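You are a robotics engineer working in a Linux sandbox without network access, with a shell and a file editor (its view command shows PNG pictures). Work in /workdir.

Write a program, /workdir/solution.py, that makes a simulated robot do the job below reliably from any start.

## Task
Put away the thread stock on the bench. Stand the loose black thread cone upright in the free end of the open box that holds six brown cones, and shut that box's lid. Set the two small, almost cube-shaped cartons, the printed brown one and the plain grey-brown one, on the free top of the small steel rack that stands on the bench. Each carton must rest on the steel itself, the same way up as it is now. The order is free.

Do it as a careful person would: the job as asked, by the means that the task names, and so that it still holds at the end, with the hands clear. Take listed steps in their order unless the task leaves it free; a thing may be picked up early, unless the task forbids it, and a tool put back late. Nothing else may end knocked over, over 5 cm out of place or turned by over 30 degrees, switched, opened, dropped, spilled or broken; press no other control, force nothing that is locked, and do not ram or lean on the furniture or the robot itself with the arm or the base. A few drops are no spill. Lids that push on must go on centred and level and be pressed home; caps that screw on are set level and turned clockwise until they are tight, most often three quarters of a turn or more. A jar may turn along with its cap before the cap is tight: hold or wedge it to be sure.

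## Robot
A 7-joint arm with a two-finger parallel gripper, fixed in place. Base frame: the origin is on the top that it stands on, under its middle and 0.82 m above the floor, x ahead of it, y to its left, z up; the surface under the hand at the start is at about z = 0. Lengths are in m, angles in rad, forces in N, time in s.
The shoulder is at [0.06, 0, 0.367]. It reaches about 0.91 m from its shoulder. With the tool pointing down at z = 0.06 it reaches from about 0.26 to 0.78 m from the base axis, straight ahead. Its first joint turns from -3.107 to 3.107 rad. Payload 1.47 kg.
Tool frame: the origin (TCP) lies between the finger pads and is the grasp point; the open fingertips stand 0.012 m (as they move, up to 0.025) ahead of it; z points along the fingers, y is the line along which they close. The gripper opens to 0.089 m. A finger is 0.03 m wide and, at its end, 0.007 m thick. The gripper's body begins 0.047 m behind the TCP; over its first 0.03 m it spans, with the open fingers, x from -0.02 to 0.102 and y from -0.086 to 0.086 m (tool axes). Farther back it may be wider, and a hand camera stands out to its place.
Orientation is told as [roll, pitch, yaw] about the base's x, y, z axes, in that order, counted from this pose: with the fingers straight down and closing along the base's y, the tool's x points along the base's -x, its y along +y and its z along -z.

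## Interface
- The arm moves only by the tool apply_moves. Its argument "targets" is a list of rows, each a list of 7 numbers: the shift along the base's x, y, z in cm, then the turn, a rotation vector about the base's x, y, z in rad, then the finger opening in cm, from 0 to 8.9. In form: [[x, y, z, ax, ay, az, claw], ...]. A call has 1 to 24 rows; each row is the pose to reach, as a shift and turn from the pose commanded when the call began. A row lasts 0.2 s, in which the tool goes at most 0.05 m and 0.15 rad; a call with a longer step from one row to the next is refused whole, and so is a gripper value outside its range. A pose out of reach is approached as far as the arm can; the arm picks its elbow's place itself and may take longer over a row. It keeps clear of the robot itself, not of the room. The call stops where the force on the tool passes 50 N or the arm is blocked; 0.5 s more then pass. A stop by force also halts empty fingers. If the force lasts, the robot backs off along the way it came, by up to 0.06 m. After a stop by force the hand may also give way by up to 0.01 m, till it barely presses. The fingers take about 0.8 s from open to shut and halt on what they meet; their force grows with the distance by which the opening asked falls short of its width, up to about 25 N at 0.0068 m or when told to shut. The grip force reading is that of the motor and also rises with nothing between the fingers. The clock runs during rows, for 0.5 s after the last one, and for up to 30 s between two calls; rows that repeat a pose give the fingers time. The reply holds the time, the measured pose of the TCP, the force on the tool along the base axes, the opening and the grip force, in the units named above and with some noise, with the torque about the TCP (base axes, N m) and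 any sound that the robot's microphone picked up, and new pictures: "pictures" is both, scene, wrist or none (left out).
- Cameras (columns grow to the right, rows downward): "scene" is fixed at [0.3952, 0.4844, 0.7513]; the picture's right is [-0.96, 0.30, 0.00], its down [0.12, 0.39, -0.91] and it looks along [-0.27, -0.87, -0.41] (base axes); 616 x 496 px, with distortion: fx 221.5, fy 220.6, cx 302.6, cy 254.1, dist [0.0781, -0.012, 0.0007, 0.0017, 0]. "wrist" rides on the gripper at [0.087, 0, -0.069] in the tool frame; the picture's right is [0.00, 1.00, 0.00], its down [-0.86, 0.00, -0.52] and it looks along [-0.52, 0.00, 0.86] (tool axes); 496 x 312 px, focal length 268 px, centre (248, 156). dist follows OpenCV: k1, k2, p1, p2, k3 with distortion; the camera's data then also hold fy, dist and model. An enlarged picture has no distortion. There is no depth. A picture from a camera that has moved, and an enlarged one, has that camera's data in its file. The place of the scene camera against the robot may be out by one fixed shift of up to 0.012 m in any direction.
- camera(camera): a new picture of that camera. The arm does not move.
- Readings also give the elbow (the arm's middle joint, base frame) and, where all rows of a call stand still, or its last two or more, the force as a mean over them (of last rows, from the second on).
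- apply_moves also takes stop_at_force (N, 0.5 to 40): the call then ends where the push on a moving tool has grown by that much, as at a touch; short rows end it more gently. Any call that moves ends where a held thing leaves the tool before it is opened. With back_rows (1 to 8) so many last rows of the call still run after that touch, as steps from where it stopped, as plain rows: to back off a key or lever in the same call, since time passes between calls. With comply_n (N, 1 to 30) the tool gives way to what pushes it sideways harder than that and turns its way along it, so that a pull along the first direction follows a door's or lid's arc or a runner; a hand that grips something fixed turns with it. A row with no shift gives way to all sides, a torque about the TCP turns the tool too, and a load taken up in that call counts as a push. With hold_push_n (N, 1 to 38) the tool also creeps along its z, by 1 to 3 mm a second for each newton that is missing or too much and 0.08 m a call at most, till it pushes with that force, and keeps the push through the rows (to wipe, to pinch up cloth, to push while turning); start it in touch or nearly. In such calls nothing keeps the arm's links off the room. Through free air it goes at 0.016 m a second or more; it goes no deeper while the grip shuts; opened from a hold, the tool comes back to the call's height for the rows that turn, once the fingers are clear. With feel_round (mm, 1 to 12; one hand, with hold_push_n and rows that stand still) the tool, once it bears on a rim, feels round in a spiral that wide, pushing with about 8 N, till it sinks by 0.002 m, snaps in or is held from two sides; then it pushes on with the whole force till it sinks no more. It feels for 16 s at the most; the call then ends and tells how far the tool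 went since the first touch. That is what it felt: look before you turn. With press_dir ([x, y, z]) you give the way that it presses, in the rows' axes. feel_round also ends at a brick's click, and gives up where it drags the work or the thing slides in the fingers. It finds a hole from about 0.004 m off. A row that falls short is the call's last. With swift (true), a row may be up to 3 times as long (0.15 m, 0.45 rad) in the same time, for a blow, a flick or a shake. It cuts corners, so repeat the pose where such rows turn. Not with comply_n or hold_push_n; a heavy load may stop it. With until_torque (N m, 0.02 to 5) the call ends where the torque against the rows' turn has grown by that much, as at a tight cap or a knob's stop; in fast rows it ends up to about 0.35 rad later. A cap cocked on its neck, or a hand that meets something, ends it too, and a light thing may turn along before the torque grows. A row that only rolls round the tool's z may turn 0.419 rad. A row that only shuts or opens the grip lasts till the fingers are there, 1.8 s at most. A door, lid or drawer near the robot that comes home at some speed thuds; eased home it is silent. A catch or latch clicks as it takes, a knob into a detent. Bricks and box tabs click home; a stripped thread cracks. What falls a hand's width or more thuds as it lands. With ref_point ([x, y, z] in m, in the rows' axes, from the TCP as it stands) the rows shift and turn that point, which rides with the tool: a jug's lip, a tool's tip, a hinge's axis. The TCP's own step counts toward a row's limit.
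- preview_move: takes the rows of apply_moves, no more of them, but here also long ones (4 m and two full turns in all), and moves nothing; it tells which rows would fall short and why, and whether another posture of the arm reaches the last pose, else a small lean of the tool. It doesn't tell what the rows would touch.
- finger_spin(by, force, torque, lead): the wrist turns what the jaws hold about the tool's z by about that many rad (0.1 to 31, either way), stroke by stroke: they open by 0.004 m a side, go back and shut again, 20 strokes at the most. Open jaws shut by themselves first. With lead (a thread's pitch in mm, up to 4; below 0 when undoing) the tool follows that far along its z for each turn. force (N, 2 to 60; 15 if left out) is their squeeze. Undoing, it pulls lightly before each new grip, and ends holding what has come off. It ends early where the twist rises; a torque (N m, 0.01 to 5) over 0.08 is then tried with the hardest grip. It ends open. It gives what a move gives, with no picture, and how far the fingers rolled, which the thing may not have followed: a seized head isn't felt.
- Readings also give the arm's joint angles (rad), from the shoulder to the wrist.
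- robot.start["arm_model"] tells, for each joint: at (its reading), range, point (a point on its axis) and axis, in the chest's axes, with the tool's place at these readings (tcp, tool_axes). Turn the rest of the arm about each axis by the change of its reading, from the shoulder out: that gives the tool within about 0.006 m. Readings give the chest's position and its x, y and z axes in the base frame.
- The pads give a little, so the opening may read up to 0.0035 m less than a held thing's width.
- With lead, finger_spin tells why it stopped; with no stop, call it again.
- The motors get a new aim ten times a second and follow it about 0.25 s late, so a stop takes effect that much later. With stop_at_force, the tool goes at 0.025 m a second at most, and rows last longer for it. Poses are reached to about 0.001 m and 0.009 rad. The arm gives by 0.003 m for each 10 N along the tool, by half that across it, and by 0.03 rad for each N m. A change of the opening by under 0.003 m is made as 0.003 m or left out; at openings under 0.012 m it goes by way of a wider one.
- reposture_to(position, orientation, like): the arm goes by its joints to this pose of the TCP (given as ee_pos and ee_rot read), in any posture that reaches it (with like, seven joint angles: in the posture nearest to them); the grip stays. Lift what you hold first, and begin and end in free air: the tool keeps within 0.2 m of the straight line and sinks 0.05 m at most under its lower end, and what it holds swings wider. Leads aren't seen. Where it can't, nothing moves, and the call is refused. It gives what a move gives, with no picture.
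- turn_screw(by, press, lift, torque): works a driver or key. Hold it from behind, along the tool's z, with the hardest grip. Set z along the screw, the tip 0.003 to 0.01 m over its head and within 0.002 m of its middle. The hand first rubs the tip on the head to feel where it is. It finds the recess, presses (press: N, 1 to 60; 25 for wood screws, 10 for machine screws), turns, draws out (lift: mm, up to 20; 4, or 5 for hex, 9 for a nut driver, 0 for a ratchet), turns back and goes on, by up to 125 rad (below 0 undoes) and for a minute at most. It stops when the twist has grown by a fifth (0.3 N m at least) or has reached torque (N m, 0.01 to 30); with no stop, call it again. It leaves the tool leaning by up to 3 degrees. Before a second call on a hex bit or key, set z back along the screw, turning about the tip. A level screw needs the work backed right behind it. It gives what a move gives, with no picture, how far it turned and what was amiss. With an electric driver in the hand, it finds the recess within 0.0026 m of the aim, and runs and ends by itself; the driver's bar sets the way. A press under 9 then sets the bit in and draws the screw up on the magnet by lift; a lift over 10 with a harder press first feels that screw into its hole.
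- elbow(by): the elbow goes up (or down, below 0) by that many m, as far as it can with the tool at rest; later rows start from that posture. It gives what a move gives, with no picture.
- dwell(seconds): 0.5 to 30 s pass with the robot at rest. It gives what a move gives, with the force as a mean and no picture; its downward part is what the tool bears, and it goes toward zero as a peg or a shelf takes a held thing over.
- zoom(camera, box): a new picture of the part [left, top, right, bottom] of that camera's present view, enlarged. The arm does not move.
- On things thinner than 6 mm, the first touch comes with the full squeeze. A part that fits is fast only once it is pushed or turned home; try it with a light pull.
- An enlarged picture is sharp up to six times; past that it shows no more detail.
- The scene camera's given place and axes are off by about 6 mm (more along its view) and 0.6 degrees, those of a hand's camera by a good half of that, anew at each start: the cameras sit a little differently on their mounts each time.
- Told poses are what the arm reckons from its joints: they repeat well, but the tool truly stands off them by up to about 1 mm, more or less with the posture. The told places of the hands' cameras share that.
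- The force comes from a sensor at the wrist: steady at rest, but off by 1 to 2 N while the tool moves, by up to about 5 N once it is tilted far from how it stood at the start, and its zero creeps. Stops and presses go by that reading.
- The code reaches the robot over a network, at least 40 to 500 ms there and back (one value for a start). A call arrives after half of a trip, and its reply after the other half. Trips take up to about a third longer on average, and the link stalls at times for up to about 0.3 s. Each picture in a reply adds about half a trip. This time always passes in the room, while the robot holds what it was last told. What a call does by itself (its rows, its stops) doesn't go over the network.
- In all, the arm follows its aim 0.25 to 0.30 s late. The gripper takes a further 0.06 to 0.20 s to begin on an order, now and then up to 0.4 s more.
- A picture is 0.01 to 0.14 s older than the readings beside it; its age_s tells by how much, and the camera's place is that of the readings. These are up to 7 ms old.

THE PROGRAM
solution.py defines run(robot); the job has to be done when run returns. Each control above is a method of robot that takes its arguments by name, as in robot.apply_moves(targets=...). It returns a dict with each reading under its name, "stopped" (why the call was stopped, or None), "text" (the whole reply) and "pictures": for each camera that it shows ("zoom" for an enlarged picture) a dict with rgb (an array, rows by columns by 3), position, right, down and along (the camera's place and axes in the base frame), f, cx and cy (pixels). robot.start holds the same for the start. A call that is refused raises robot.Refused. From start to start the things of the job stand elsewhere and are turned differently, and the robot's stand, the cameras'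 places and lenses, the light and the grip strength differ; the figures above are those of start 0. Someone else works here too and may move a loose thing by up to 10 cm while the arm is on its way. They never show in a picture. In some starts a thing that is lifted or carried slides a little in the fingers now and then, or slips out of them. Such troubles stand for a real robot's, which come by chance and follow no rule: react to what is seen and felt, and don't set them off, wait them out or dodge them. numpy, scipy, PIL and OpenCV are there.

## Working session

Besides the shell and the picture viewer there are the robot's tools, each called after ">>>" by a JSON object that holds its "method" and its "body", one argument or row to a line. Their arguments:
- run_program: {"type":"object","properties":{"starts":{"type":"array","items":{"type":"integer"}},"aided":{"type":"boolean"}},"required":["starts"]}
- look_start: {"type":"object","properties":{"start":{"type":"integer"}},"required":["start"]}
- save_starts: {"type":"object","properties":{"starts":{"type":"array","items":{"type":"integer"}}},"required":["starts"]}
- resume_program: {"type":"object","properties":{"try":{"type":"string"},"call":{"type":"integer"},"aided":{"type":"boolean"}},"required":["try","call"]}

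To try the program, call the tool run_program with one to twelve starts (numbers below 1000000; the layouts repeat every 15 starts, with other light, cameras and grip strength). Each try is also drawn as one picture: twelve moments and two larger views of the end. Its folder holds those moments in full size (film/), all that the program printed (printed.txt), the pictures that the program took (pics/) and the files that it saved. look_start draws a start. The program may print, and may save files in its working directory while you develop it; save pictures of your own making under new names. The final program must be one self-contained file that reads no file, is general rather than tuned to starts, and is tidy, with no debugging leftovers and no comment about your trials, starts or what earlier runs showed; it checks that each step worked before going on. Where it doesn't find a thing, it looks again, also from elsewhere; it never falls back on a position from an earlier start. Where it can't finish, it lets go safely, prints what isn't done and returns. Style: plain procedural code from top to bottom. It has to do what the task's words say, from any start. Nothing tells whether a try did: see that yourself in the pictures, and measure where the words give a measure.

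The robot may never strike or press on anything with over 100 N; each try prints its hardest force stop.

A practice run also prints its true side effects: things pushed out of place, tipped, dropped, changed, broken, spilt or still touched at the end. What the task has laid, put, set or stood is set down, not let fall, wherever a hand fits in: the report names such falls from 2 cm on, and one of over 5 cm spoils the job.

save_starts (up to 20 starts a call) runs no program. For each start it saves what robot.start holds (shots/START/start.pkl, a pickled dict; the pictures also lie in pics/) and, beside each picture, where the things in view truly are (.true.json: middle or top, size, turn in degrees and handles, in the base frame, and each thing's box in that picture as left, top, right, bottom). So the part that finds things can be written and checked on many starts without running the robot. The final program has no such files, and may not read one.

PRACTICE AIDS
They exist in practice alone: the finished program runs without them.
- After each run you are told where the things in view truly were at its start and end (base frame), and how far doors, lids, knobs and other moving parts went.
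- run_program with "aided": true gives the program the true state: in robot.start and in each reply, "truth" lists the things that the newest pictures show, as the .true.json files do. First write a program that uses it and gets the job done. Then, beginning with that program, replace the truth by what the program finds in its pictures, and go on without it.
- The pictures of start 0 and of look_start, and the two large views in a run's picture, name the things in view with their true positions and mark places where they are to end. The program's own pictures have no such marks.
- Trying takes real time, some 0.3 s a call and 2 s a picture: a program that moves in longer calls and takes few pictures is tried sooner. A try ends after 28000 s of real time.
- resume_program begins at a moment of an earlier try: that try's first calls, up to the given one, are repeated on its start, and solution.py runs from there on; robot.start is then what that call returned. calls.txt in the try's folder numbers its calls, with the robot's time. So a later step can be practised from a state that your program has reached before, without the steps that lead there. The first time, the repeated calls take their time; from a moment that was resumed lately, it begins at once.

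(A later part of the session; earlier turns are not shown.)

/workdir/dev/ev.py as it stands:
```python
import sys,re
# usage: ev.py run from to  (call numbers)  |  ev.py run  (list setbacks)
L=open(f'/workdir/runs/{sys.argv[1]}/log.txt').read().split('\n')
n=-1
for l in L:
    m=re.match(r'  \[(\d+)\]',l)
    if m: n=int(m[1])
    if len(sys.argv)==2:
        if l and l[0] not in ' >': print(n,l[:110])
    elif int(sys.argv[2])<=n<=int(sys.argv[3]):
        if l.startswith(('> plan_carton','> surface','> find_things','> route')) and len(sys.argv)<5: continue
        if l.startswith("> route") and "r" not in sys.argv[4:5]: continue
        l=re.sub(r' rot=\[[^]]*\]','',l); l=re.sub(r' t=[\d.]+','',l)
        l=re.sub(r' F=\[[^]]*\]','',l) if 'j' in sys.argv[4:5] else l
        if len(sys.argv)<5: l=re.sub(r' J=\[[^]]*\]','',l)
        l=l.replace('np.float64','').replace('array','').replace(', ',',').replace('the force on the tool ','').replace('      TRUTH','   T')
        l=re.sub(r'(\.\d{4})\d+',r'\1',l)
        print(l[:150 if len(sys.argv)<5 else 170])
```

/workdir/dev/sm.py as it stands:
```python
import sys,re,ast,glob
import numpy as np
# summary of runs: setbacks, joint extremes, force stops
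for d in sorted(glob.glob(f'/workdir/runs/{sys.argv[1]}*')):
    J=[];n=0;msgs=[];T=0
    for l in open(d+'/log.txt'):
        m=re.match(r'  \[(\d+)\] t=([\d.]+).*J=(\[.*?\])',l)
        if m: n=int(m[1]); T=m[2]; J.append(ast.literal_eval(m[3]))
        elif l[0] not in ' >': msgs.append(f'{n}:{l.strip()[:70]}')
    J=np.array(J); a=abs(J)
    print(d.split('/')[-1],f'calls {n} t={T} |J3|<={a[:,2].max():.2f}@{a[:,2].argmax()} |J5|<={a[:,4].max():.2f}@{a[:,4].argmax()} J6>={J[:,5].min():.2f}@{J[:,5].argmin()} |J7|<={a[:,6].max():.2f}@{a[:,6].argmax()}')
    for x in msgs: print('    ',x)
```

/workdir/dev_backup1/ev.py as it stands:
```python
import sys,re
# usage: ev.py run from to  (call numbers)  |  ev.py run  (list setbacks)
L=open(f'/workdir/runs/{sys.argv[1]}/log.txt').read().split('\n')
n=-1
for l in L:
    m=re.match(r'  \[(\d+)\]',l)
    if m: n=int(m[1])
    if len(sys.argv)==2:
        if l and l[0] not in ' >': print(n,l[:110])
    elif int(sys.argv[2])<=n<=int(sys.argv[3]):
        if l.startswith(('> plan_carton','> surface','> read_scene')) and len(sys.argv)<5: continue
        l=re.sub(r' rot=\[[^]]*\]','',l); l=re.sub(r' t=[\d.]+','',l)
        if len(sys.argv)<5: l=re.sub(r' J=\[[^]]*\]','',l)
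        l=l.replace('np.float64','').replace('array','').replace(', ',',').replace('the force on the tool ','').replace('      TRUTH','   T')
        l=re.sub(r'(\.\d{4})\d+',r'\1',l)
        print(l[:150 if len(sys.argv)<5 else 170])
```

>>> {"method": "run_program", "body": {
  "starts": [41,42,43,44,45,46,47,48,49,50,51,52],
  "aided": true
}}

```text
start 41: the program ran to its end; ended at 525 s after 234 calls; force stops 0; side effects: none; picture: runs/019_start41/film.png
truly, at the start (base frame, m): thread cone middle [0.55, -0.12, 0.042], turned 90.0 degrees; rack box 4 top [0.48, -0.27, 0.003], turned 90.0 degrees; lid middle [0.48, -0.337, 0.154], turned to 105.0 degrees (shut 0.0, open 130.0); Sitarvik thread box middle [0.161, -0.218, 0.05], turned 176.0 degrees; bench rack shelf top [0.112, -0.49, 0.27], turned 90.0 degrees; grey thread box middle [0.04, -0.22, 0.043], turned 90.0 degrees; lid middle [-0.046, -0.49, 0.366], turned to -0.0 degrees (shut 0.0, open 130.0); thread cone middle [-0.064, -0.39, 0.318], turned -143.0 degrees; Sitarvik box of orange thread middle [-0.041, -0.49, 0.318], turned -180.0 degrees
truly, at the end (base frame, m): lid middle [0.48, -0.265, 0.096], turned to -0.0 degrees (shut 0.0, open 130.0); Sitarvik thread box middle [0.122, -0.528, 0.32], turned 89.0 degrees; bench rack shelf top [0.112, -0.49, 0.27], turned 90.0 degrees; grey thread box middle [0.12, -0.407, 0.313], turned -180.0 degrees; lid middle [-0.046, -0.49, 0.366], turned to -0.0 degrees (shut 0.0, open 130.0); thread cone middle [-0.064, -0.39, 0.318], turned -143.0 degrees; Sitarvik box of orange thread middle [-0.041, -0.49, 0.318], turned -180.0 degrees; lid middle [-0.265, -0.49, 0.366], turned to -0.0 degrees (shut 0.0, open 130.0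); Sitarvik box of blue thread middle [-0.26, -0.49, 0.318], turned -180.0 degrees
truly, parts that move: lid turns from 0 (shut) to 130 (open) degrees: 105 at the start, -0 to 105 on the way, -0 at the end; lid turns from 0 (shut) to 130 (open) degrees: -0 at the start, -0 to -0 on the way, -0 at the end; lid turns from 0 (shut) to 130 (open) degrees: -0 at the start, -0 to -0 on the way, -0 at the end; lid turns from 0 (shut) to 130 (open) degrees: 105 at the start, -0 to 105 on the way, -0 at the end; lid turns from 0 (shut) to 130 (open) degrees: -0 at the start, -0 to -0 on the way, -0 at the end; lid turns from 0 (shut) to 130 (open) degrees: -0 at the start, -0 to -0 on the way, -0 at the end; sample drawer slides from 0 (shut) to 320 (open) mm: 0 at the start, 0 to 0 on the way, 0 at the end; lid turns from 0 (shut) to 130 (open) degrees: 105 at the start, 105 to 105 on the way, 105 at the end
black cone: the black cone is not between the fingers
plain grey carton: the plain grey carton is not between the fingers
The job is done.

start 42: the program ran to its end; ended at 608 s after 234 calls; force stops 0; side effects: none; picture: runs/019_start42/film.png
truly, at the start (base frame, m): thread cone middle [0.5, -0.12, 0.042], turned 90.0 degrees; lid middle [0.43, -0.337, 0.154], turned to 105.0 degrees (shut 0.0, open 130.0); Sitarvik thread box middle [0.16, -0.22, 0.05], turned 90.0 degrees; bench rack shelf top [0.062, -0.49, 0.27], turned 90.0 degrees; grey thread box middle [0.004, -0.205, 0.043], turned 133.0 degrees
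truly, at the end (base frame, m): lid middle [0.43, -0.265, 0.096], turned to -0.0 degrees (shut 0.0, open 130.0); Sitarvik thread box middle [0.053, -0.529, 0.32], turned -90.0 degrees; bench rack shelf top [0.062, -0.49, 0.27], turned 90.0 degrees; grey thread box middle [0.052, -0.406, 0.313], turned 180.0 degrees; lid middle [-0.097, -0.498, 0.366], turned to -0.0 degrees (shut 0.0, open 130.0); Sitarvik box of orange thread middle [-0.092, -0.498, 0.318], turned 179.0 degrees; lid middle [-0.315, -0.49, 0.366], turned to -0.0 degrees (shut 0.0, open 130.0); Sitarvik box of blue thread middle [-0.31, -0.49, 0.318], turned -180.0 degrees
truly, parts that move: lid turns from 0 (shut) to 130 (open) degrees: 105 at the start, -0 to 105 on the way, -0 at the end; lid turns from 0 (shut) to 130 (open) degrees: 105 at the start, -0 to 105 on the way, -0 at the end; lid turns from 0 (shut) to 130 (open) degrees: -0 at the start, -0 to -0 on the way, -0 at the end; sample drawer slides from 0 (shut) to 320 (open) mm: 0 at the start, 0 to 0 on the way, 0 at the end; lid turns from 0 (shut) to 130 (open) degrees: -0 at the start, -0 to -0 on the way, -0 at the end; lid turns from 0 (shut) to 130 (open) degrees: 105 at the start, 105 to 105 on the way, 105 at the end; lid turns from 0 (shut) to 130 (open) degrees: -0 at the start, -0 to -0 on the way, -0 at the end; stationery drawer slides from 0 (shut) to 320 (open) mm: 0 at the start, 0 to 0 on the way, 0 at the end
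black cone: the black cone is not between the fingers
printed brown carton: the printed brown carton is not between the fingers
The job is done.

start 43: the program ran to its end; ended at 924 s after 331 calls; force stops 0; side effects: none; picture: runs/019_start43/film.png
truly, at the start (base frame, m): thread cone middle [0.6, -0.12, 0.042], turned 90.0 degrees; rack box 4 top [0.53, -0.27, 0.003], turned 90.0 degrees; lid middle [0.53, -0.337, 0.154], turned to 105.0 degrees (shut 0.0, open 130.0); Sitarvik thread box middle [0.198, -0.224, 0.05], turned 6.0 degrees; bench rack shelf top [0.162, -0.49, 0.27], turned 90.0 degrees; grey thread box middle [0.09, -0.22, 0.043], turned 90.0 degrees; thread cone middle [0.53, -0.295, 0.048], turned -122.0 degrees; thread cone middle [0.53, -0.247, 0.048], turned -85.0 degrees
truly, at the end (base frame, m): lid middle [0.53, -0.265, 0.096], turned to -0.0 degrees (shut 0.0, open 130.0); Sitarvik thread box middle [0.175, -0.531, 0.32], turned -90.0 degrees; bench rack shelf top [0.162, -0.49, 0.27], turned 90.0 degrees; grey thread box middle [0.171, -0.408, 0.313], turned -180.0 degrees; lid middle [0.004, -0.49, 0.366], turned to -0.0 degrees (shut 0.0, open 130.0); thread cone middle [-0.014, -0.39, 0.318], turned -143.0 degrees; Sitarvik box of orange thread middle [0.009, -0.49, 0.318], turned -180.0 degrees; lid middle [-0.215, -0.49, 0.366], turned to -0.0 degrees (shut 0.0, open 130.0); Sitarvik box of blue thread middle [-0.21, -0.49, 0.318], turned -180.0 degrees
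truly, parts that move: lid turns from 0 (shut) to 130 (open) degrees: 105 at the start, -0 to 105 on the way, -0 at the end; lid turns from 0 (shut) to 130 (open) degrees: 105 at the start, -0 to 105 on the way, -0 at the end; lid turns from 0 (shut) to 130 (open) degrees: -0 at the start, -0 to -0 on the way, -0 at the end; lid turns from 0 (shut) to 130 (open) degrees: -0 at the start, -0 to -0 on the way, -0 at the end; sample drawer slides from 0 (shut) to 320 (open) mm: 0 at the start, 0 to 0 on the way, 0 at the end; lid turns from 0 (shut) to 130 (open) degrees: -0 at the start, -0 to -0 on the way, -0 at the end; lid turns from 0 (shut) to 130 (open) degrees: -0 at the start, -0 to -0 on the way, -0 at the end; stationery drawer slides from 0 (shut) to 320 (open) mm: 0 at the start, 0 to 0 on the way, 0 at the end
printed brown carton: the arm fell short
printed brown carton: the arm fell short
printed brown carton: the arm fell short
printed brown carton: the arm fell short
printed brown carton: the arm fell short
The job is done.

start 44: the program ran to its end; ended at 384 s after 155 calls; force stops 0; side effects: none; picture: runs/019_start44/film.png
truly, at the start (base frame, m): thread cone middle [0.55, -0.12, 0.042], turned 90.0 degrees; rack box 4 top [0.48, -0.27, 0.003], turned 90.0 degrees; lid middle [0.48, -0.337, 0.154], turned to 105.0 degrees (shut 0.0, open 130.0); Sitarvik thread box middle [0.228, -0.214, 0.05], turned -98.0 degrees; bench rack shelf top [0.112, -0.49, 0.27], turned 90.0 degrees; grey thread box middle [0.04, -0.22, 0.043], turned 90.0 degrees
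truly, at the end (base frame, m): lid middle [0.48, -0.265, 0.096], turned to -0.0 degrees (shut 0.0, open 130.0); Sitarvik thread box middle [0.124, -0.529, 0.32], turned -90.0 degrees; bench rack shelf top [0.112, -0.49, 0.27], turned 90.0 degrees; grey thread box middle [0.121, -0.409, 0.313], turned 179.0 degrees; lid middle [-0.046, -0.49, 0.366], turned to -0.0 degrees (shut 0.0, open 130.0); Sitarvik box of orange thread middle [-0.041, -0.49, 0.318], turned 180.0 degrees; Sitarvik box of blue thread middle [-0.26, -0.49, 0.318], turned -180.0 degrees
truly, parts that move: lid turns from 0 (shut) to 130 (open) degrees: 105 at the start, -0 to 105 on the way, -0 at the end; lid turns from 0 (shut) to 130 (open) degrees: 105 at the start, -0 to 105 on the way, -0 at the end; lid turns from 0 (shut) to 130 (open) degrees: -0 at the start, -0 to -0 on the way, -0 at the end; lid turns from 0 (shut) to 130 (open) degrees: -0 at the start, -0 to -0 on the way, -0 at the end; lid turns from 0 (shut) to 130 (open) degrees: -0 at the start, -0 to -0 on the way, -0 at the end; lid turns from 0 (shut) to 130 (open) degrees: -0 at the start, -0 to -0 on the way, -0 at the end; lid turns from 0 (shut) to 130 (open) degrees: -0 at the start, -0 to -0 on the way, -0 at the end; sample drawer slides from 0 (shut) to 320 (open) mm: 0 at the start, 0 to 0 on the way, 0 at the end
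The job is done.

start 45: the program ran to its end; ended at 397 s after 163 calls; force stops 0; side effects: none; picture: runs/019_start45/film.png
truly, at the start (base frame, m): thread cone middle [0.55, -0.12, 0.042], turned 90.0 degrees; rack box 4 top [0.48, -0.27, 0.003], turned 90.0 degrees; lid middle [0.48, -0.337, 0.154], turned to 105.0 degrees (shut 0.0, open 130.0); Sitarvik thread box middle [0.163, -0.221, 0.05], turned 41.0 degrees; bench rack shelf top [0.112, -0.49, 0.27], turned 90.0 degrees; grey thread box middle [0.04, -0.22, 0.043], turned 90.0 degrees
truly, at the end (base frame, m): lid middle [0.48, -0.265, 0.096], turned to -0.0 degrees (shut 0.0, open 130.0); Sitarvik thread box middle [0.121, -0.531, 0.32], turned 90.0 degrees; bench rack shelf top [0.112, -0.49, 0.27], turned 90.0 degrees; grey thread box middle [0.121, -0.409, 0.313], turned 0.0 degrees; lid middle [-0.046, -0.49, 0.366], turned to -0.0 degrees (shut 0.0, open 130.0); Sitarvik box of orange thread middle [-0.041, -0.49, 0.318], turned 180.0 degrees; Sitarvik box of blue thread middle [-0.26, -0.49, 0.318], turned -180.0 degrees
truly, parts that move: lid turns from 0 (shut) to 130 (open) degrees: 105 at the start, -0 to 105 on the way, -0 at the end; lid turns from 0 (shut) to 130 (open) degrees: 105 at the start, -0 to 105 on the way, -0 at the end; lid turns from 0 (shut) to 130 (open) degrees: -0 at the start, -0 to -0 on the way, -0 at the end; lid turns from 0 (shut) to 130 (open) degrees: -0 at the start, -0 to -0 on the way, -0 at the end; lid turns from 0 (shut) to 130 (open) degrees: -0 at the start, -0 to -0 on the way, -0 at the end; sample drawer slides from 0 (shut) to 320 (open) mm: 0 at the start, 0 to 0 on the way, 0 at the end; lid turns from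 0 (shut) to 130 (open) degrees: 105 at the start, 105 to 105 on the way, 105 at the end; lid turns from 0 (shut) to 130 (open) degrees: -0 at the start, -0 to -0 on the way, -0 at the end
The job is done.

start 46: the program ran to its end; ended at 519 s after 203 calls; force stops 0; side effects: none; picture: runs/019_start46/film.png
truly, at the start (base frame, m): thread cone middle [0.6, -0.12, 0.042], turned 90.0 degrees; rack box 4 top [0.53, -0.27, 0.003], turned 90.0 degrees; lid middle [0.53, -0.337, 0.154], turned to 105.0 degrees (shut 0.0, open 130.0); Sitarvik thread box middle [0.196, -0.233, 0.05], turned 5.0 degrees; bench rack shelf top [0.162, -0.49, 0.27], turned 90.0 degrees; grey thread box middle [0.072, -0.22, 0.043], turned 90.0 degrees; lid middle [0.004, -0.49, 0.366], turned to -0.0 degrees (shut 0.0, open 130.0); Sitarvik box of orange thread middle [0.009, -0.49, 0.318], turned -180.0 degrees; lid middle [-0.215, -0.49, 0.366], turned to -0.0 degrees (shut 0.0, open 130.0); Sitarvik box of blue thread middle [-0.21, -0.49, 0.318], turned -180.0 degrees
truly, at the end (base frame, m): lid middle [0.53, -0.265, 0.096], turned to -0.0 degrees (shut 0.0, open 130.0); Sitarvik thread box middle [0.174, -0.529, 0.32], turned -90.0 degrees; bench rack shelf top [0.162, -0.49, 0.27], turned 90.0 degrees; grey thread box middle [0.172, -0.407, 0.313], turned 180.0 degrees; lid middle [0.004, -0.49, 0.366], turned to -0.0 degrees (shut 0.0, open 130.0); Sitarvik box of orange thread middle [0.009, -0.49, 0.318], turned -180.0 degrees; lid middle [-0.215, -0.49, 0.366], turned to -0.0 degrees (shut 0.0, open 130.0); Sitarvik box of blue thread middle [-0.21, -0.49, 0.318], turned -180.0 degrees
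truly, parts that move: lid turns from 0 (shut) to 130 (open) degrees: 105 at the start, -0 to 105 on the way, -0 at the end; lid turns from 0 (shut) to 130 (open) degrees: -0 at the start, -0 to -0 on the way, -0 at the end; lid turns from 0 (shut) to 130 (open) degrees: -0 at the start, -0 to -0 on the way, -0 at the end; lid turns from 0 (shut) to 130 (open) degrees: 105 at the start, -0 to 105 on the way, -0 at the end; lid turns from 0 (shut) to 130 (open) degrees: -0 at the start, -0 to -0 on the way, -0 at the end; lid turns from 0 (shut) to 130 (open) degrees: -0 at the start, -0 to -0 on the way, -0 at the end; sample drawer slides from 0 (shut) to 320 (open) mm: 0 at the start, 0 to 0 on the way, 0 at the end; lid turns from 0 (shut) to 130 (open) degrees: -0 at the start, -0 to -0 on the way, -0 at the end
black cone: the black cone is not between the fingers
printed brown carton: the printed brown carton is not between the fingers
The job is done.

start 47: the program ran to its end; ended at 495 s after 196 calls; force stops 0; side effects: none; picture: runs/019_start47/film.png
truly, at the start (base frame, m): thread cone middle [0.55, -0.12, 0.042], turned 90.0 degrees; rack box 4 top [0.48, -0.27, 0.003], turned 90.0 degrees; lid middle [0.48, -0.337, 0.154], turned to 105.0 degrees (shut 0.0, open 130.0); Sitarvik thread box middle [0.183, -0.22, 0.05], turned 102.0 degrees; bench rack shelf top [0.112, -0.49, 0.27], turned 90.0 degrees; grey thread box middle [0.04, -0.22, 0.043], turned 90.0 degrees
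truly, at the end (base frame, m): lid middle [0.48, -0.265, 0.096], turned to -0.0 degrees (shut 0.0, open 130.0); Sitarvik thread box middle [0.122, -0.529, 0.32], turned 90.0 degrees; bench rack shelf top [0.112, -0.49, 0.27], turned 90.0 degrees; grey thread box middle [0.12, -0.406, 0.313], turned 0.0 degrees; lid middle [-0.046, -0.49, 0.366], turned to -0.0 degrees (shut 0.0, open 130.0); Sitarvik box of orange thread middle [-0.041, -0.49, 0.318], turned -180.0 degrees; lid middle [-0.265, -0.49, 0.366], turned to -0.0 degrees (shut 0.0, open 130.0); Sitarvik box of blue thread middle [-0.26, -0.49, 0.318], turned -180.0 degrees
truly, parts that move: lid turns from 0 (shut) to 130 (open) degrees: 105 at the start, -0 to 105 on the way, -0 at the end; lid turns from 0 (shut) to 130 (open) degrees: 105 at the start, -0 to 105 on the way, -0 at the end; lid turns from 0 (shut) to 130 (open) degrees: -0 at the start, -0 to -0 on the way, -0 at the end; lid turns from 0 (shut) to 130 (open) degrees: -0 at the start, -0 to -0 on the way, -0 at the end; lid turns from 0 (shut) to 130 (open) degrees: -0 at the start, -0 to -0 on the way, -0 at the end; lid turns from 0 (shut) to 130 (open) degrees: -0 at the start, -0 to -0 on the way, -0 at the end; sample drawer slides from 0 (shut) to 320 (open) mm: 0 at the start, 0 to 0 on the way, 0 at the end; lid turns from 0 (shut) to 130 (open) degrees: -0 at the start, -0 to -0 on the way, -0 at the end
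plain grey carton: it does not stand where it should
The job is done.

start 48: the program ran to its end; ended at 348 s after 142 calls; force stops 0; side effects: none; picture: runs/019_start48/film.png
truly, at the start (base frame, m): thread cone middle [0.12, 0.75, 0.042], turned 180.0 degrees; rack box 4 top [0.27, 0.68, 0.003], turned 180.0 degrees; lid middle [0.337, 0.68, 0.154], turned to 105.0 degrees (shut 0.0, open 130.0); Sitarvik thread box middle [0.22, 0.41, 0.05], turned 180.0 degrees; bench rack shelf top [0.49, 0.312, 0.27], turned 180.0 degrees; grey thread box middle [0.205, 0.272, 0.043], turned 149.0 degrees; lid middle [0.49, 0.153, 0.366], turned to -0.0 degrees (shut 0.0, open 130.0); Sitarvik box of orange thread middle [0.49, 0.159, 0.318], turned -90.0 degrees; lid middle [0.49, -0.066, 0.366], turned to -0.0 degrees (shut 0.0, open 130.0); Sitarvik box of blue thread middle [0.49, -0.06, 0.318], turned -90.0 degrees; lid middle [0.492, -0.04, 0.195], turned to -0.0 degrees (shut 0.0, open 130.0)
truly, at the end (base frame, m): lid middle [0.265, 0.68, 0.096], turned to -0.0 degrees (shut 0.0, open 130.0); Sitarvik thread box middle [0.529, 0.324, 0.32], turned -180.0 degrees; bench rack shelf top [0.49, 0.312, 0.27], turned 180.0 degrees; grey thread box middle [0.407, 0.322, 0.313], turned 90.0 degrees; lid middle [0.49, 0.153, 0.366], turned to -0.0 degrees (shut 0.0, open 130.0); Sitarvik box of orange thread middle [0.49, 0.159, 0.318], turned -90.0 degrees; lid middle [0.49, -0.066, 0.366], turned to -0.0 degrees (shut 0.0, open 130.0); Sitarvik box of blue thread middle [0.49, -0.06, 0.318], turned -90.0 degrees
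truly, parts that move: lid turns from 0 (shut) to 130 (open) degrees: 105 at the start, -0 to 105 on the way, -0 at the end; lid turns from 0 (shut) to 130 (open) degrees: -0 at the start, -0 to -0 on the way, -0 at the end; lid turns from 0 (shut) to 130 (open) degrees: -0 at the start, -0 to -0 on the way, -0 at the end; lid turns from 0 (shut) to 130 (open) degrees: -0 at the start, -0 to -0 on the way, -0 at the end; lid turns from 0 (shut) to 130 (open) degrees: 105 at the start, -0 to 105 on the way, -0 at the end; lid turns from 0 (shut) to 130 (open) degrees: -0 at the start, -0 to -0 on the way, -0 at the end; lid turns from 0 (shut) to 130 (open) degrees: -0 at the start, -0 to -0 on the way, -0 at the end; lid turns from 0 (shut) to 130 (open) degrees: -0 at the start, -0 to -0 on the way, -0 at the end
The job is done.

start 49: the program ran to its end; ended at 321 s after 123 calls; force stops 0; side effects: none; picture: runs/019_start49/film.png
truly, at the start (base frame, m): thread cone middle [0.12, 0.75, 0.042], turned 180.0 degrees; rack box 4 top [0.27, 0.68, 0.003], turned 180.0 degrees; lid middle [0.337, 0.68, 0.154], turned to 105.0 degrees (shut 0.0, open 130.0); Sitarvik thread box middle [0.22, 0.41, 0.05], turned 180.0 degrees; bench rack shelf top [0.49, 0.312, 0.27], turned 180.0 degrees; grey thread box middle [0.204, 0.276, 0.043], turned 155.0 degrees; thread cone middle [0.39, 0.136, 0.318], turned -53.0 degrees; lid middle [0.49, 0.153, 0.366], turned to -0.0 degrees (shut 0.0, open 130.0)
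truly, at the end (base frame, m): lid middle [0.265, 0.68, 0.096], turned to -0.0 degrees (shut 0.0, open 130.0); Sitarvik thread box middle [0.53, 0.324, 0.32], turned 180.0 degrees; bench rack shelf top [0.49, 0.312, 0.27], turned 180.0 degrees; grey thread box middle [0.408, 0.32, 0.313], turned -90.0 degrees; lid middle [0.49, 0.153, 0.366], turned to -0.0 degrees (shut 0.0, open 130.0); Sitarvik box of orange thread middle [0.49, 0.159, 0.318], turned -90.0 degrees; lid middle [0.49, -0.066, 0.366], turned to -0.0 degrees (shut 0.0, open 130.0); Sitarvik box of blue thread middle [0.49, -0.06, 0.318], turned -90.0 degrees
truly, parts that move: lid turns from 0 (shut) to 130 (open) degrees: 105 at the start, -0 to 105 on the way, -0 at the end; lid turns from 0 (shut) to 130 (open) degrees: -0 at the start, -0 to -0 on the way, -0 at the end; lid turns from 0 (shut) to 130 (open) degrees: -0 at the start, -0 to -0 on the way, -0 at the end; lid turns from 0 (shut) to 130 (open) degrees: -0 at the start, -0 to -0 on the way, -0 at the end; lid turns from 0 (shut) to 130 (open) degrees: 105 at the start, 105 to 105 on the way, 105 at the end; lid turns from 0 (shut) to 130 (open) degrees: -0 at the start, -0 to -0 on the way, -0 at the end; lid turns from 0 (shut) to 130 (open) degrees: -0 at the start, -0 to -0 on the way, -0 at the end; lid turns from 0 (shut) to 130 (open) degrees: -0 at the start, -0 to -0 on the way, -0 at the end
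The job is done.

start 50: the program ran to its end; ended at 364 s after 147 calls; force stops 0; side effects: none; picture: runs/019_start50/film.png
truly, at the start (base frame, m): thread cone middle [0.55, -0.12, 0.042], turned 90.0 degrees; rack box 4 top [0.48, -0.27, 0.003], turned 90.0 degrees; lid middle [0.48, -0.337, 0.154], turned to 105.0 degrees (shut 0.0, open 130.0); Sitarvik thread box middle [0.225, -0.217, 0.05], turned 127.0 degrees; bench rack shelf top [0.112, -0.49, 0.27], turned 90.0 degrees; grey thread box middle [0.04, -0.22, 0.043], turned 90.0 degrees; lid middle [-0.046, -0.49, 0.366], turned to -0.0 degrees (shut 0.0, open 130.0); thread cone middle [-0.064, -0.39, 0.318], turned -143.0 degrees
truly, at the end (base frame, m): lid middle [0.48, -0.265, 0.096], turned to -0.0 degrees (shut 0.0, open 130.0); Sitarvik thread box middle [0.12, -0.529, 0.32], turned -90.0 degrees; bench rack shelf top [0.112, -0.49, 0.27], turned 90.0 degrees; grey thread box middle [0.12, -0.407, 0.313], turned -180.0 degrees; lid middle [-0.046, -0.49, 0.366], turned to -0.0 degrees (shut 0.0, open 130.0); Sitarvik box of orange thread middle [-0.041, -0.49, 0.318], turned -180.0 degrees; Sitarvik box of blue thread middle [-0.26, -0.49, 0.318], turned -180.0 degrees
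truly, parts that move: lid turns from 0 (shut) to 130 (open) degrees: 105 at the start, -0 to 105 on the way, -0 at the end; lid turns from 0 (shut) to 130 (open) degrees: -0 at the start, -0 to -0 on the way, -0 at the end; lid turns from 0 (shut) to 130 (open) degrees: -0 at the start, -0 to -0 on the way, -0 at the end; lid turns from 0 (shut) to 130 (open) degrees: 105 at the start, -0 to 105 on the way, -0 at the end; lid turns from 0 (shut) to 130 (open) degrees: -0 at the start, -0 to -0 on the way, -0 at the end; lid turns from 0 (shut) to 130 (open) degrees: -0 at the start, -0 to -0 on the way, -0 at the end; lid turns from 0 (shut) to 130 (open) degrees: -0 at the start, -0 to -0 on the way, -0 at the end; lid turns from 0 (shut) to 130 (open) degrees: 105 at the start, 105 to 105 on the way, 105 at the end
The job is done.

start 51: the program ran to its end; ended at 389 s after 137 calls; force stops 0; side effects: none; picture: runs/019_start51/film.png
truly, at the start (base frame, m): thread cone middle [0.12, 0.75, 0.042], turned 180.0 degrees; lid middle [0.337, 0.68, 0.154], turned to 105.0 degrees (shut 0.0, open 130.0); Sitarvik thread box middle [0.22, 0.41, 0.05], turned 180.0 degrees; bench rack shelf top [0.49, 0.312, 0.27], turned 180.0 degrees; grey thread box middle [0.201, 0.278, 0.043], turned 8.0 degrees
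truly, at the end (base frame, m): lid middle [0.265, 0.68, 0.096], turned to -0.0 degrees (shut 0.0, open 130.0); Sitarvik thread box middle [0.531, 0.316, 0.32], turned 0.0 degrees; bench rack shelf top [0.49, 0.312, 0.27], turned 180.0 degrees; grey thread box middle [0.409, 0.326, 0.313], turned 90.0 degrees; lid middle [0.49, 0.153, 0.366], turned to -0.0 degrees (shut 0.0, open 130.0); Sitarvik box of orange thread middle [0.49, 0.159, 0.318], turned -90.0 degrees; lid middle [0.49, -0.066, 0.366], turned to -0.0 degrees (shut 0.0, open 130.0); Sitarvik box of blue thread middle [0.49, -0.06, 0.318], turned -90.0 degrees
truly, parts that move: lid turns from 0 (shut) to 130 (open) degrees: 105 at the start, -0 to 105 on the way, -0 at the end; lid turns from 0 (shut) to 130 (open) degrees: 105 at the start, -0 to 105 on the way, -0 at the end; lid turns from 0 (shut) to 130 (open) degrees: -0 at the start, -0 to -0 on the way, -0 at the end; lid turns from 0 (shut) to 130 (open) degrees: -0 at the start, -0 to -0 on the way, -0 at the end; lid turns from 0 (shut) to 130 (open) degrees: -0 at the start, -0 to -0 on the way, -0 at the end; lid turns from 0 (shut) to 130 (open) degrees: -0 at the start, -0 to -0 on the way, -0 at the end; lid turns from 0 (shut) to 130 (open) degrees: -0 at the start, -0 to -0 on the way, -0 at the end; lid turns from 0 (shut) to 130 (open) degrees: -0 at the start, -0 to -0 on the way, -0 at the end
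printed brown carton: it does not stand where it should
The job is done.

start 52: the program ran to its end; ended at 679 s after 262 calls; force stops 0; side effects: none; picture: runs/019_start52/film.png
truly, at the start (base frame, m): thread cone middle [0.12, 0.25, 0.042], turned 180.0 degrees; rack box 4 top [0.27, 0.18, 0.003], turned 180.0 degrees; lid middle [0.337, 0.18, 0.154], turned to 105.0 degrees (shut 0.0, open 130.0); Sitarvik thread box middle [0.224, -0.097, 0.05], turned 74.0 degrees; bench rack shelf top [0.49, -0.188, 0.27], turned 180.0 degrees; grey thread box middle [0.21, -0.24, 0.043], turned 171.0 degrees; lid middle [0.49, -0.347, 0.366], turned to -0.0 degrees (shut 0.0, open 130.0); Sitarvik box of orange thread middle [0.49, -0.341, 0.318], turned -90.0 degrees
truly, at the end (base frame, m): lid middle [0.265, 0.18, 0.096], turned to -0.0 degrees (shut 0.0, open 130.0); Sitarvik thread box middle [0.408, -0.182, 0.32], turned 180.0 degrees; bench rack shelf top [0.49, -0.188, 0.27], turned 180.0 degrees; grey thread box middle [0.529, -0.177, 0.313], turned 90.0 degrees; lid middle [0.49, -0.347, 0.366], turned to -0.0 degrees (shut 0.0, open 130.0); Sitarvik box of orange thread middle [0.49, -0.341, 0.318], turned -90.0 degrees; lid middle [0.49, -0.566, 0.366], turned to -0.0 degrees (shut 0.0, open 130.0)
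truly, parts that move: lid turns from 0 (shut) to 130 (open) degrees: 105 at the start, -0 to 105 on the way, -0 at the end; lid turns from 0 (shut) to 130 (open) degrees: -0 at the start, -0 to -0 on the way, -0 at the end; lid turns from 0 (shut) to 130 (open) degrees: -0 at the start, -0 to -0 on the way, -0 at the end; lid turns from 0 (shut) to 130 (open) degrees: 105 at the start, -0 to 105 on the way, -0 at the end; lid turns from 0 (shut) to 130 (open) degrees: -0 at the start, -0 to -0 on the way, -0 at the end; lid turns from 0 (shut) to 130 (open) degrees: -0 at the start, -0 to -0 on the way, -0 at the end; lid turns from 0 (shut) to 130 (open) degrees: -0 at the start, -0 to -0 on the way, -0 at the end
black cone: the black cone is not between the fingers
black cone: the black cone is not between the fingers
The job is done.
```

```bash
cd /workdir; python dev/sm.py 019
```

```text
019_start41 calls 232 t=525.1 |J3|<=1.82@165 |J5|<=1.42@165 J6>=-0.04@187 |J7|<=2.41@152
     87:black cone: the black cone is not between the fingers
     189:plain grey carton: the plain grey carton is not between the fingers
     232:The job is done.
019_start42 calls 232 t=608.1 |J3|<=1.83@198 |J5|<=1.42@198 J6>=0.07@165 |J7|<=2.79@6
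     94:black cone: the black cone is not between the fingers
     167:printed brown carton: the printed brown carton is not between the fing
     232:The job is done.
019_start43 calls 331 t=923.8 |J3|<=0.86@296 |J5|<=0.71@296 J6>=-0.05@320 |J7|<=2.77@302
     124:printed brown carton: the arm fell short
     160:printed brown carton: the arm fell short
     196:printed brown carton: the arm fell short
     233:printed brown carton: the arm fell short
     269:printed brown carton: the arm fell short
     331:The job is done.
019_start44 calls 155 t=383.6 |J3|<=0.57@33 |J5|<=0.47@65 J6>=-0.06@140 |J7|<=2.32@107
     155:The job is done.
019_start45 calls 161 t=397.1 |J3|<=0.47@65 |J5|<=0.47@66 J6>=-0.06@146 |J7|<=2.41@0
     161:The job is done.
019_start46 calls 203 t=518.7 |J3|<=0.88@164 |J5|<=0.70@164 J6>=-0.05@188 |J7|<=2.86@139
     74:black cone: the black cone is not between the fingers
     142:printed brown carton: the printed brown carton is not between the fing
     203:The job is done.
019_start47 calls 192 t=494.9 |J3|<=1.86@177 |J5|<=1.66@177 J6>=0.08@131 |J7|<=2.68@2
     150:plain grey carton: it does not stand where it should
     192:The job is done.
019_start48 calls 142 t=348.1 |J3|<=1.04@0 |J5|<=0.57@61 J6>=0.11@131 |J7|<=2.69@3
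     142:The job is done.
019_start49 calls 123 t=320.8 |J3|<=0.56@22 |J5|<=0.59@40 J6>=0.12@111 |J7|<=2.63@63
     123:The job is done.
019_start50 calls 147 t=363.8 |J3|<=0.65@120 |J5|<=0.47@64 J6>=-0.04@135 |J7|<=2.33@100
     147:The job is done.
019_start51 calls 137 t=388.9 |J3|<=0.56@17 |J5|<=0.55@84 J6>=0.11@125 |J7|<=2.59@49
     75:printed brown carton: it does not stand where it should
     137:The job is done.
019_start52 calls 260 t=678.4 |J3|<=0.76@0 |J5|<=0.55@0 J6>=0.05@179 |J7|<=3.03@246
     94:black cone: the black cone is not between the fingers
     139:black cone: the black cone is not between the fingers
     260:The job is done.
```

```bash
cd /workdir; grep -n "plan_carton" runs/019_start43/log.txt | cut -c1-220; python dev/ev.py 019_start43 116 127 j | cut -c1-200; python dev/ev.py 019_start43 288 297 j | cut -c1-200; echo; python dev/ev.py 019_start42 160 169 j | cut -c1-200
```

```text
171:> plan_carton (1.1s) ('printed brown carton', np.float64(0.0062), '[ 0.1974 -0.2236  0.075 ] head=-84 lean=-0.00 J=[0.   0.1  0.45]', array([-0.,  0., -0.]))
172:> plan_carton (2.7s) ('plain grey carton', np.float64(-0.0039), '[ 0.0909 -0.2199  0.06  ] head=-90 lean=-0.00 J=[ 0.01 -0.05  0.13]', array([-0.,  0., -0.]))
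173:> plan_carton (1.3s) ('printed brown carton', np.float64(0.0062), '[ 0.1974 -0.2236  0.075 ] head=-84 lean=-0.00 J=[0.   0.1  0.45]', array([-0.,  0., -0.]))
232:> plan_carton (2.7s) ('printed brown carton', np.float64(0.004), '[ 0.1989 -0.224   0.075 ] head=-84 lean=-0.00 J=[-0.01  0.1   0.45]', array([-0.,  0., -0.]))
290:> plan_carton (1.4s) ('printed brown carton', np.float64(0.0062), '[ 0.1996 -0.2236  0.075 ] head=-84 lean=-0.00 J=[-0.    0.1   0.45]', array([-0.,  0., -0.]))
349:> plan_carton (2.5s) ('printed brown carton', np.float64(0.004), '[ 0.1999 -0.225   0.075 ] head=-84 lean=-0.00 J=[-0.    0.1   0.45]', array([-0.,  0., -0.]))
407:> plan_carton (2.7s) ('printed brown carton', np.float64(0.004), '[ 0.1998 -0.2254  0.075 ] head=-82 lean=-0.00 J=[-0.    0.1   0.42]', array([-0.,  0., -0.]))
464:> plan_carton (1.1s) ('printed brown carton', np.float64(0.0064), '[ 0.2005 -0.2251  0.075 ] head=97 lean=-0.00 J=[-0.01  0.1  -2.7 ]', array([-0.,  0., -0.]))
495:> plan_carton (1.0s) ('plain grey carton', np.float64(0.0071), '[ 0.0909 -0.2199  0.06  ] head=-90 lean=-0.00 J=[ 0.01 -0.05  0.13]', array([-0.,  0., -0.]))
  [116] pos=[0.1974,-0.2235,0.2249] w=0.0876 g=0.0 J=[-1.068,-0.602,0.051,2.889,0.042,0.855,0.408]  
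  [117] pos=[0.1973,-0.2237,0.2254] w=0.0876 g=0.1 J=[-1.068,-0.606,0.051,2.889,0.042,0.857,0.408]  
> confirm_outline (0.9s) ({'score': 0.7536,'top': ([ 0.1983,-0.223 , 0.096 ]),'angle': (-1.4613)},([0.0009,0.0006,0.    ]))
  [118] pos=[0.198,-0.2236,0.1503] w=0.0876 g=0.1 J=[-1.061,-0.326,0.052,2.972,0.042,0.496,0.414]  
  [119] pos=[0.1979,-0.2235,0.1502] w=0.0876 g=0.0 J=[-1.061,-0.328,0.052,2.972,0.042,0.496,0.414]  
> confirm_outline (0.9s) ({'score': 0.7393,'top': ([ 0.1982,-0.222 , 0.096 ]),'angle': (-1.4566)},([-0.0001, 0.001 , 0.    ]))
  [120] pos=[0.1988,-0.2223,0.0751] w=0.0876 g=0.0 J=[-1.07,0.079,0.042,2.964,-0.065,0.101,0.497]  
  [121] pos=[0.1987,-0.222,0.0753] w=0.0741 g=11.4 J=[-1.072,0.077,0.044,2.965,-0.065,0.101,0.497]  
  [122] pos=[0.1987,-0.2221,0.195] w=0.0741 g=11.2 J=[-1.089,-0.515,0.091,2.934,0.063,0.723,0.405]  
   T Sitarvik thread box ([0.199,-0.224,0.17],6.0,0,None)
  [123] pos=[0.1983,-0.2225,0.2974] w=0.0741 g=11.1 J=[-1.028,-0.731,0.016,2.742,0.009,1.133,0.442]  
   T Sitarvik thread box ([0.199,-0.224,0.272],6.0,0,None)
  [124] pos=[0.1988,-0.2223,0.3199] w=0.0741 g=11.2 J=[-0.997,-0.749,-0.012,2.686,-0.012,1.206,0.461]  
   T Sitarvik thread box ([0.199,-0.224,0.295],6.0,0,None)
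printed brown carton: the arm fell short
  [125] pos=[0.1985,-0.2219,0.3266] w=0.0741 g=11.7 J=[-0.995,-0.754,-0.012,2.67,-0.012,1.227,0.461]  
   T Sitarvik thread box ([0.199,-0.224,0.301],6.0,0,None)
  [126] pos=[0.1997,-0.2222,0.2355] w=0.0741 g=11.6 J=[-0.99,-0.628,-0.019,2.871,-0.019,0.899,0.468]  
   T Sitarvik thread box ([0.2,-0.224,0.21],6.0,0,None)
  [127] pos=[0.1982,-0.2219,0.1947] w=0.0741 g=11.2 J=[-0.99,-0.513,-0.026,2.934,-0.024,0.723,0.468]  
   T Sitarvik thread box ([0.198,-0.224,0.17],6.0,0,None)
  [288] pos=[0.3605,-0.2449,0.4213] w=0.0 g=17.1 J=[-0.347,-0.106,-0.099,1.899,-0.368,1.646,1.929]  
  [289] pos=[0.3059,-0.3001,0.421] w=0.0 g=17.3 J=[-0.442,-0.106,-0.199,1.895,-0.377,1.649,1.936]  
  [290] pos=[0.3062,-0.3,0.4211] w=0.0 g=16.7 J=[-0.442,-0.106,-0.199,1.897,-0.377,1.649,1.936]  
  [291] pos=[0.2421,-0.3434,0.4225] w=0.0 g=17.0 J=[-0.538,-0.103,-0.298,1.885,-0.38,1.66,1.951]  
  [292] pos=[0.2427,-0.3428,0.4225] w=0.0 g=17.0 J=[-0.7,-0.099,-0.145,1.888,-0.368,1.655,1.939]  
  [293] pos=[0.2427,-0.3429,0.4226] w=0.0 g=16.8 J=[-0.698,-0.099,-0.145,1.887,-0.368,1.655,1.939]  
> find_things (1.6s) (6,([ 0.0011,-0.0026,-0.0091,-0.0077,-0.0009,-0.0014]),{'printed brown carton': {'score': 1.4026,'top': ([ 0.2005,-0.2251, 0.096 ]),'angle': (-1.4486
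> plan_carton (1.1s) ('printed brown carton',(0.0064),'[ 0.2005 -0.2251  0.075 ] head=97 lean=-0.00 J=[-0.01  0.1  -2.7 ]',([-0., 0.,-0.]))
  [294] pos=[0.2426,-0.3436,0.4222] w=0.0879 g=0.2 J=[-0.7,-0.098,-0.147,1.887,-0.37,1.653,1.937]  
  [295] pos=[0.2212,-0.2773,0.3134] w=0.0879 g=0.1 J=[-0.445,-0.456,-0.429,2.461,-0.368,1.25,-0.38]  
  [296] pos=[0.1999,-0.2244,0.2253] w=0.0879 g=0.1 J=[-0.195,-0.852,-0.859,2.841,-0.712,1.063,-2.145]  
  [297] pos=[0.1999,-0.2246,0.2249] w=0.0879 g=0.1 J=[-0.726,-0.623,-0.312,2.883,-0.244,0.866,-2.515]  

  [160] pos=[0.1589,-0.2218,0.2257] w=0.0884 g=0.1 J=[-1.004,-0.709,-0.168,2.941,-0.136,0.909,-1.047]  
  [161] pos=[0.159,-0.2219,0.2257] w=0.0884 g=0.2 J=[-1.004,-0.707,-0.168,2.939,-0.136,0.909,-1.047]  
> confirm_outline (1.0s) ({'score': 0.7154,'top': ([ 0.1608,-0.2199, 0.096 ]),'angle': (0.0047)},([0.002 ,0.0015,0.    ]))
  [162] pos=[0.1601,-0.2198,0.1495] w=0.0884 g=0.1 J=[-0.995,-0.422,-0.197,3.042,-0.173,0.522,-1.033]  
  [163] pos=[0.1602,-0.2199,0.1497] w=0.0884 g=0.0 J=[-0.995,-0.424,-0.197,3.042,-0.173,0.522,-1.033]  
> confirm_outline (1.1s) ({'score': 0.6955,'top': ([ 0.1583,-0.22  , 0.096 ]),'angle': (0.0094)},([-0.0025,-0.    , 0.    ]))
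  [164] pos=[0.1585,-0.2204,0.0755] w=0.0884 g=0.1 J=[-0.908,0.037,-0.192,3.03,0.182,0.077,-1.29]  
  [165] pos=[0.1582,-0.2199,0.075] w=0.074 g=10.9 J=[-0.911,0.04,-0.185,3.03,0.195,0.073,-1.299]  
  [166] pos=[0.1587,-0.2207,0.1955] w=0.074 g=11.2 J=[-0.963,-0.63,-0.237,2.993,-0.19,0.777,-1.03]  
   T Sitarvik thread box ([0.16,-0.221,0.171],90.0,0,None)
  [167] pos=[0.1583,-0.2201,0.5163] w=0.0696 g=0.1 J=[-1.487,-0.754,0.173,2.107,0.127,1.773,-1.344] thud stopped in row 15: the held thing left the tool; the commanded po
   T Sitarvik thread box ([0.16,-0.221,0.05],90.0,0,None)
printed brown carton: the printed brown carton is not between the fingers
  [168] pos=[0.158,-0.2199,0.6142] w=0.0696 g=0.0 J=[-1.478,-0.578,0.155,1.684,0.101,2.021,-1.312]  
  [169] pos=[0.1592,-0.2203,0.6168] w=0.0696 g=0.1 J=[-1.478,-0.569,0.157,1.672,0.101,2.026,-1.309]  
```

```bash
cd /workdir; grep -E "^  \[12[2-6]\]|route" runs/019_start43/log.txt | tail -n 60 | grep -B1 -A3 "\[123\]" | cut -c1-330; grep -E "^ *12[3-5]" runs/019_start43/calls.txt | cut -c1-600; ls runs/019_start43
```

```text
> route (0.5s) (np.float64(0.416), [0.006, 0.02, 0.02])
  [123] t=337.1 pos=[0.1983, -0.2225, 0.2974] rot=[0.003, 0.0, 1.679] F=[0.4, 0.1, -2.7] w=0.0741 g=11.1 J=[-1.028, -0.731, 0.016, 2.742, 0.009, 1.133, 0.442]  
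  [124] t=339.3 pos=[0.1988, -0.2223, 0.3199] rot=[0.003, 0.0, 1.681] F=[0.1, 0.1, -2.6] w=0.0741 g=11.2 J=[-0.997, -0.749, -0.012, 2.686, -0.012, 1.206, 0.461]  
  [125] t=340.8 pos=[0.1985, -0.2219, 0.3266] rot=[0.003, 0.0, 1.681] F=[0.1, -0.1, -2.5] w=0.0741 g=11.7 J=[-0.995, -0.754, -0.012, 2.67, -0.012, 1.227, 0.461]  
> route (0.4s) (np.float64(0.327), [0.03, 0.02, 0.006])
123 337.1 s apply_moves
124 339.3 s apply_moves
125 340.8 s apply_moves
calls.txt
film
film.png
log.txt
pics
printed.txt
solution.py
```

```bash
cd /workdir; cat > solution.py <<'EOF'
import numpy as np
def run(robot):
    print(robot.start["text"][:600])
    rows=[[0,0,0.5*(k+1),0,0,0,7.0] for k in range(20)]
    print(robot.preview_move(targets=rows)["text"][:900])
    r=robot.apply_moves(targets=rows,stop_at_force=8)
    print(r["text"][:900])
    rows=[[0,0,2*(k+1),0,0,0,7.0] for k in range(4)]
    print(robot.preview_move(targets=rows)["text"][:900])
    r=robot.apply_moves(targets=rows)
    print(r["text"][:900])
EOF
```

```text
(no output)
```

>>> {"method": "resume_program", "body": {
  "try": "019_start43",
  "call": 123,
  "aided": true
}}

```text
start 43: the program ran to its end; ended at 341 s after 4 calls; force stops 0; side effects: heap box u1 is still touched; picture: runs/020_start43/film.png
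truly, at the start (base frame, m): thread cone middle [0.6, -0.12, 0.042], turned 90.0 degrees; rack box 4 top [0.53, -0.27, 0.003], turned 90.0 degrees; lid middle [0.53, -0.337, 0.154], turned to 105.0 degrees (shut 0.0, open 130.0); Sitarvik thread box middle [0.198, -0.224, 0.05], turned 6.0 degrees; bench rack shelf top [0.162, -0.49, 0.27], turned 90.0 degrees; grey thread box middle [0.09, -0.22, 0.043], turned 90.0 degrees; thread cone middle [0.53, -0.295, 0.048], turned -122.0 degrees; thread cone middle [0.53, -0.247, 0.048], turned -85.0 degrees
truly, at the end (base frame, m): lid middle [0.53, -0.265, 0.096], turned to -0.0 degrees (shut 0.0, open 130.0); Sitarvik thread box middle [0.199, -0.224, 0.301], turned 6.0 degrees; grey thread box middle [0.09, -0.22, 0.043], turned 90.0 degrees; thread cone middle [-0.014, -0.39, 0.318], turned -143.0 degrees; Sitarvik box of orange thread middle [0.009, -0.49, 0.318], turned -180.0 degrees; lid middle [0.004, -0.49, 0.366], turned to -0.0 degrees (shut 0.0, open 130.0); thread cone middle [-0.051, -0.19, 0.057], turned 130.0 degrees; lid middle [-0.15, -0.215, 0.116], turned to -0.0 degrees (shut 0.0, open 130.0); Sitarvik box of brown thread middle [0.53, -0.27, 0.048], turned 90.0 degrees; Tajuleem box of red thread middle [-0.15, -0.22, 0.057], turned 93.0 degrees
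truly, parts that move: lid turns from 0 (shut) to 130 (open) degrees: 105 at the start, -0 to 105 on the way, -0 at the end; lid turns from 0 (shut) to 130 (open) degrees: 105 at the start, -0 to 105 on the way, -0 at the end; lid turns from 0 (shut) to 130 (open) degrees: -0 at the start, -0 to -0 on the way, -0 at the end; lid turns from 0 (shut) to 130 (open) degrees: -0 at the start, -0 to -0 on the way, -0 at the end; sample drawer slides from 0 (shut) to 320 (open) mm: 0 at the start, 0 to 0 on the way, 0 at the end; lid turns from 0 (shut) to 130 (open) degrees: -0 at the start, -0 to -0 on the way, -0 at the end; lid turns from 0 (shut) to 130 (open) degrees: -0 at the start, -0 to -0 on the way, -0 at the end; stationery drawer slides from 0 (shut) to 320 (open) mm: 0 at the start, 0 to 0 on the way, 0 at the end
t: 337.1
ee_pos: [0.1986, -0.2223, 0.2974]
ee_rot: [0.004, 0.0, 1.679]
force: [0.4, 0.1, -2.7]
torque: [-0.02, 0.06, 0.0]
grip_width: 0.0741
grip_force: 11.2
joint angles: [-1.028, -0.731, 0.016, 2.742, 0.009, 1.133, 0.442]
elbow: [-0.02, 0.1351, 0.6199]
joints allow a turn about the tool's z of: [0.0, -1.047]
chest position: [-0.0001, 0.0, 0.3671]
chest axes: [[1.0, 0.0, 0.0], [0.0, 1.0, 0.0], [0.0, 0.0, 1.0]]
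would fall short: row 6, 7, 8, 9, 10, 11, 12, 13, 14, 15, 16, 17, 18, 19, 20 (row 6: the arm would meet the robot's body; short by 0.007 m and 0.0 rad; another posture of the arm reaches the last pose)
t: 339.7
ee_pos: [0.1988, -0.2226, 0.3206]
ee_rot: [0.004, 0.0, 1.681]
force: [0.4, 0.2, -2.5]
torque: [-0.04, 0.06, 0.0]
grip_width: 0.0741
grip_force: 11.2
joint angles: [-1.0, -0.749, -0.01, 2.684, -0.01, 1.208, 0.457]
elbow: [-0.0268, 0.1352, 0.6171]
out of reach, approached as far as the arm can: row 6 (row 6: the arm would meet the robot's body; short by 0.007 m and 0.0 rad)
joints allow a turn about the tool's z of: [0.0, -0.175]
chest position: [-0.0001, 0.0, 0.3671]
chest axes: [[1.0, 0.0, 0.0], [0.0, 1.0, 0.0], [0.0, 0.0, 1.0]]
would fall short: row 1, 2, 3, 4 (row 1: the arm would meet the robot's body; short by 0.014 m and 0.0 rad; another posture of the arm reaches the last pose)
t: 341.2
ee_pos: [0.1984, -0.2226, 0.3269]
ee_rot: [0.004, 0.0, 1.681]
force: [0.3, 0.0, -2.5]
torque: [0.0, 0.05, 0.0]
grip_width: 0.0741
grip_force: 11.0
joint angles: [-1.0, -0.752, -0.01, 2.669, -0.01, 1.227, 0.459]
elbow: [-0.028, 0.1361, 0.617]
out of reach, approached as far as the arm can: row 1 (row 1: the arm would meet the robot's body; short by 0.014 m and 0.0 rad)
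joints allow a turn about the tool's z of: [0.0, -0.175]
chest position: [-0.0001, 0.0, 0.3671]
chest axes: [[1.0, 0.0, 0.0], [0.0, 1.0, 0.0], [0.0, 0.0, 1.0]]
```

```bash
cd /workdir; cat > solution.py <<'EOF'
import numpy as np
def show(r): print({k:r[k] for k in ("t","ee_pos","ee_rot","joint angles","elbow","stopped")}, [l for l in r["text"].split("\n") if "reach" in l or "elbow " in l])
def run(robot):
    rows=[[0,0,0.5*(k+1),0,0,0,7.0] for k in range(20)]
    show(robot.apply_moves(targets=rows,stop_at_force=8))
    show(robot.elbow(by=-0.02))
    show(robot.apply_moves(targets=rows,stop_at_force=8))
    show(robot.apply_moves(targets=rows,stop_at_force=8))
EOF
```

```text
(no output)
```

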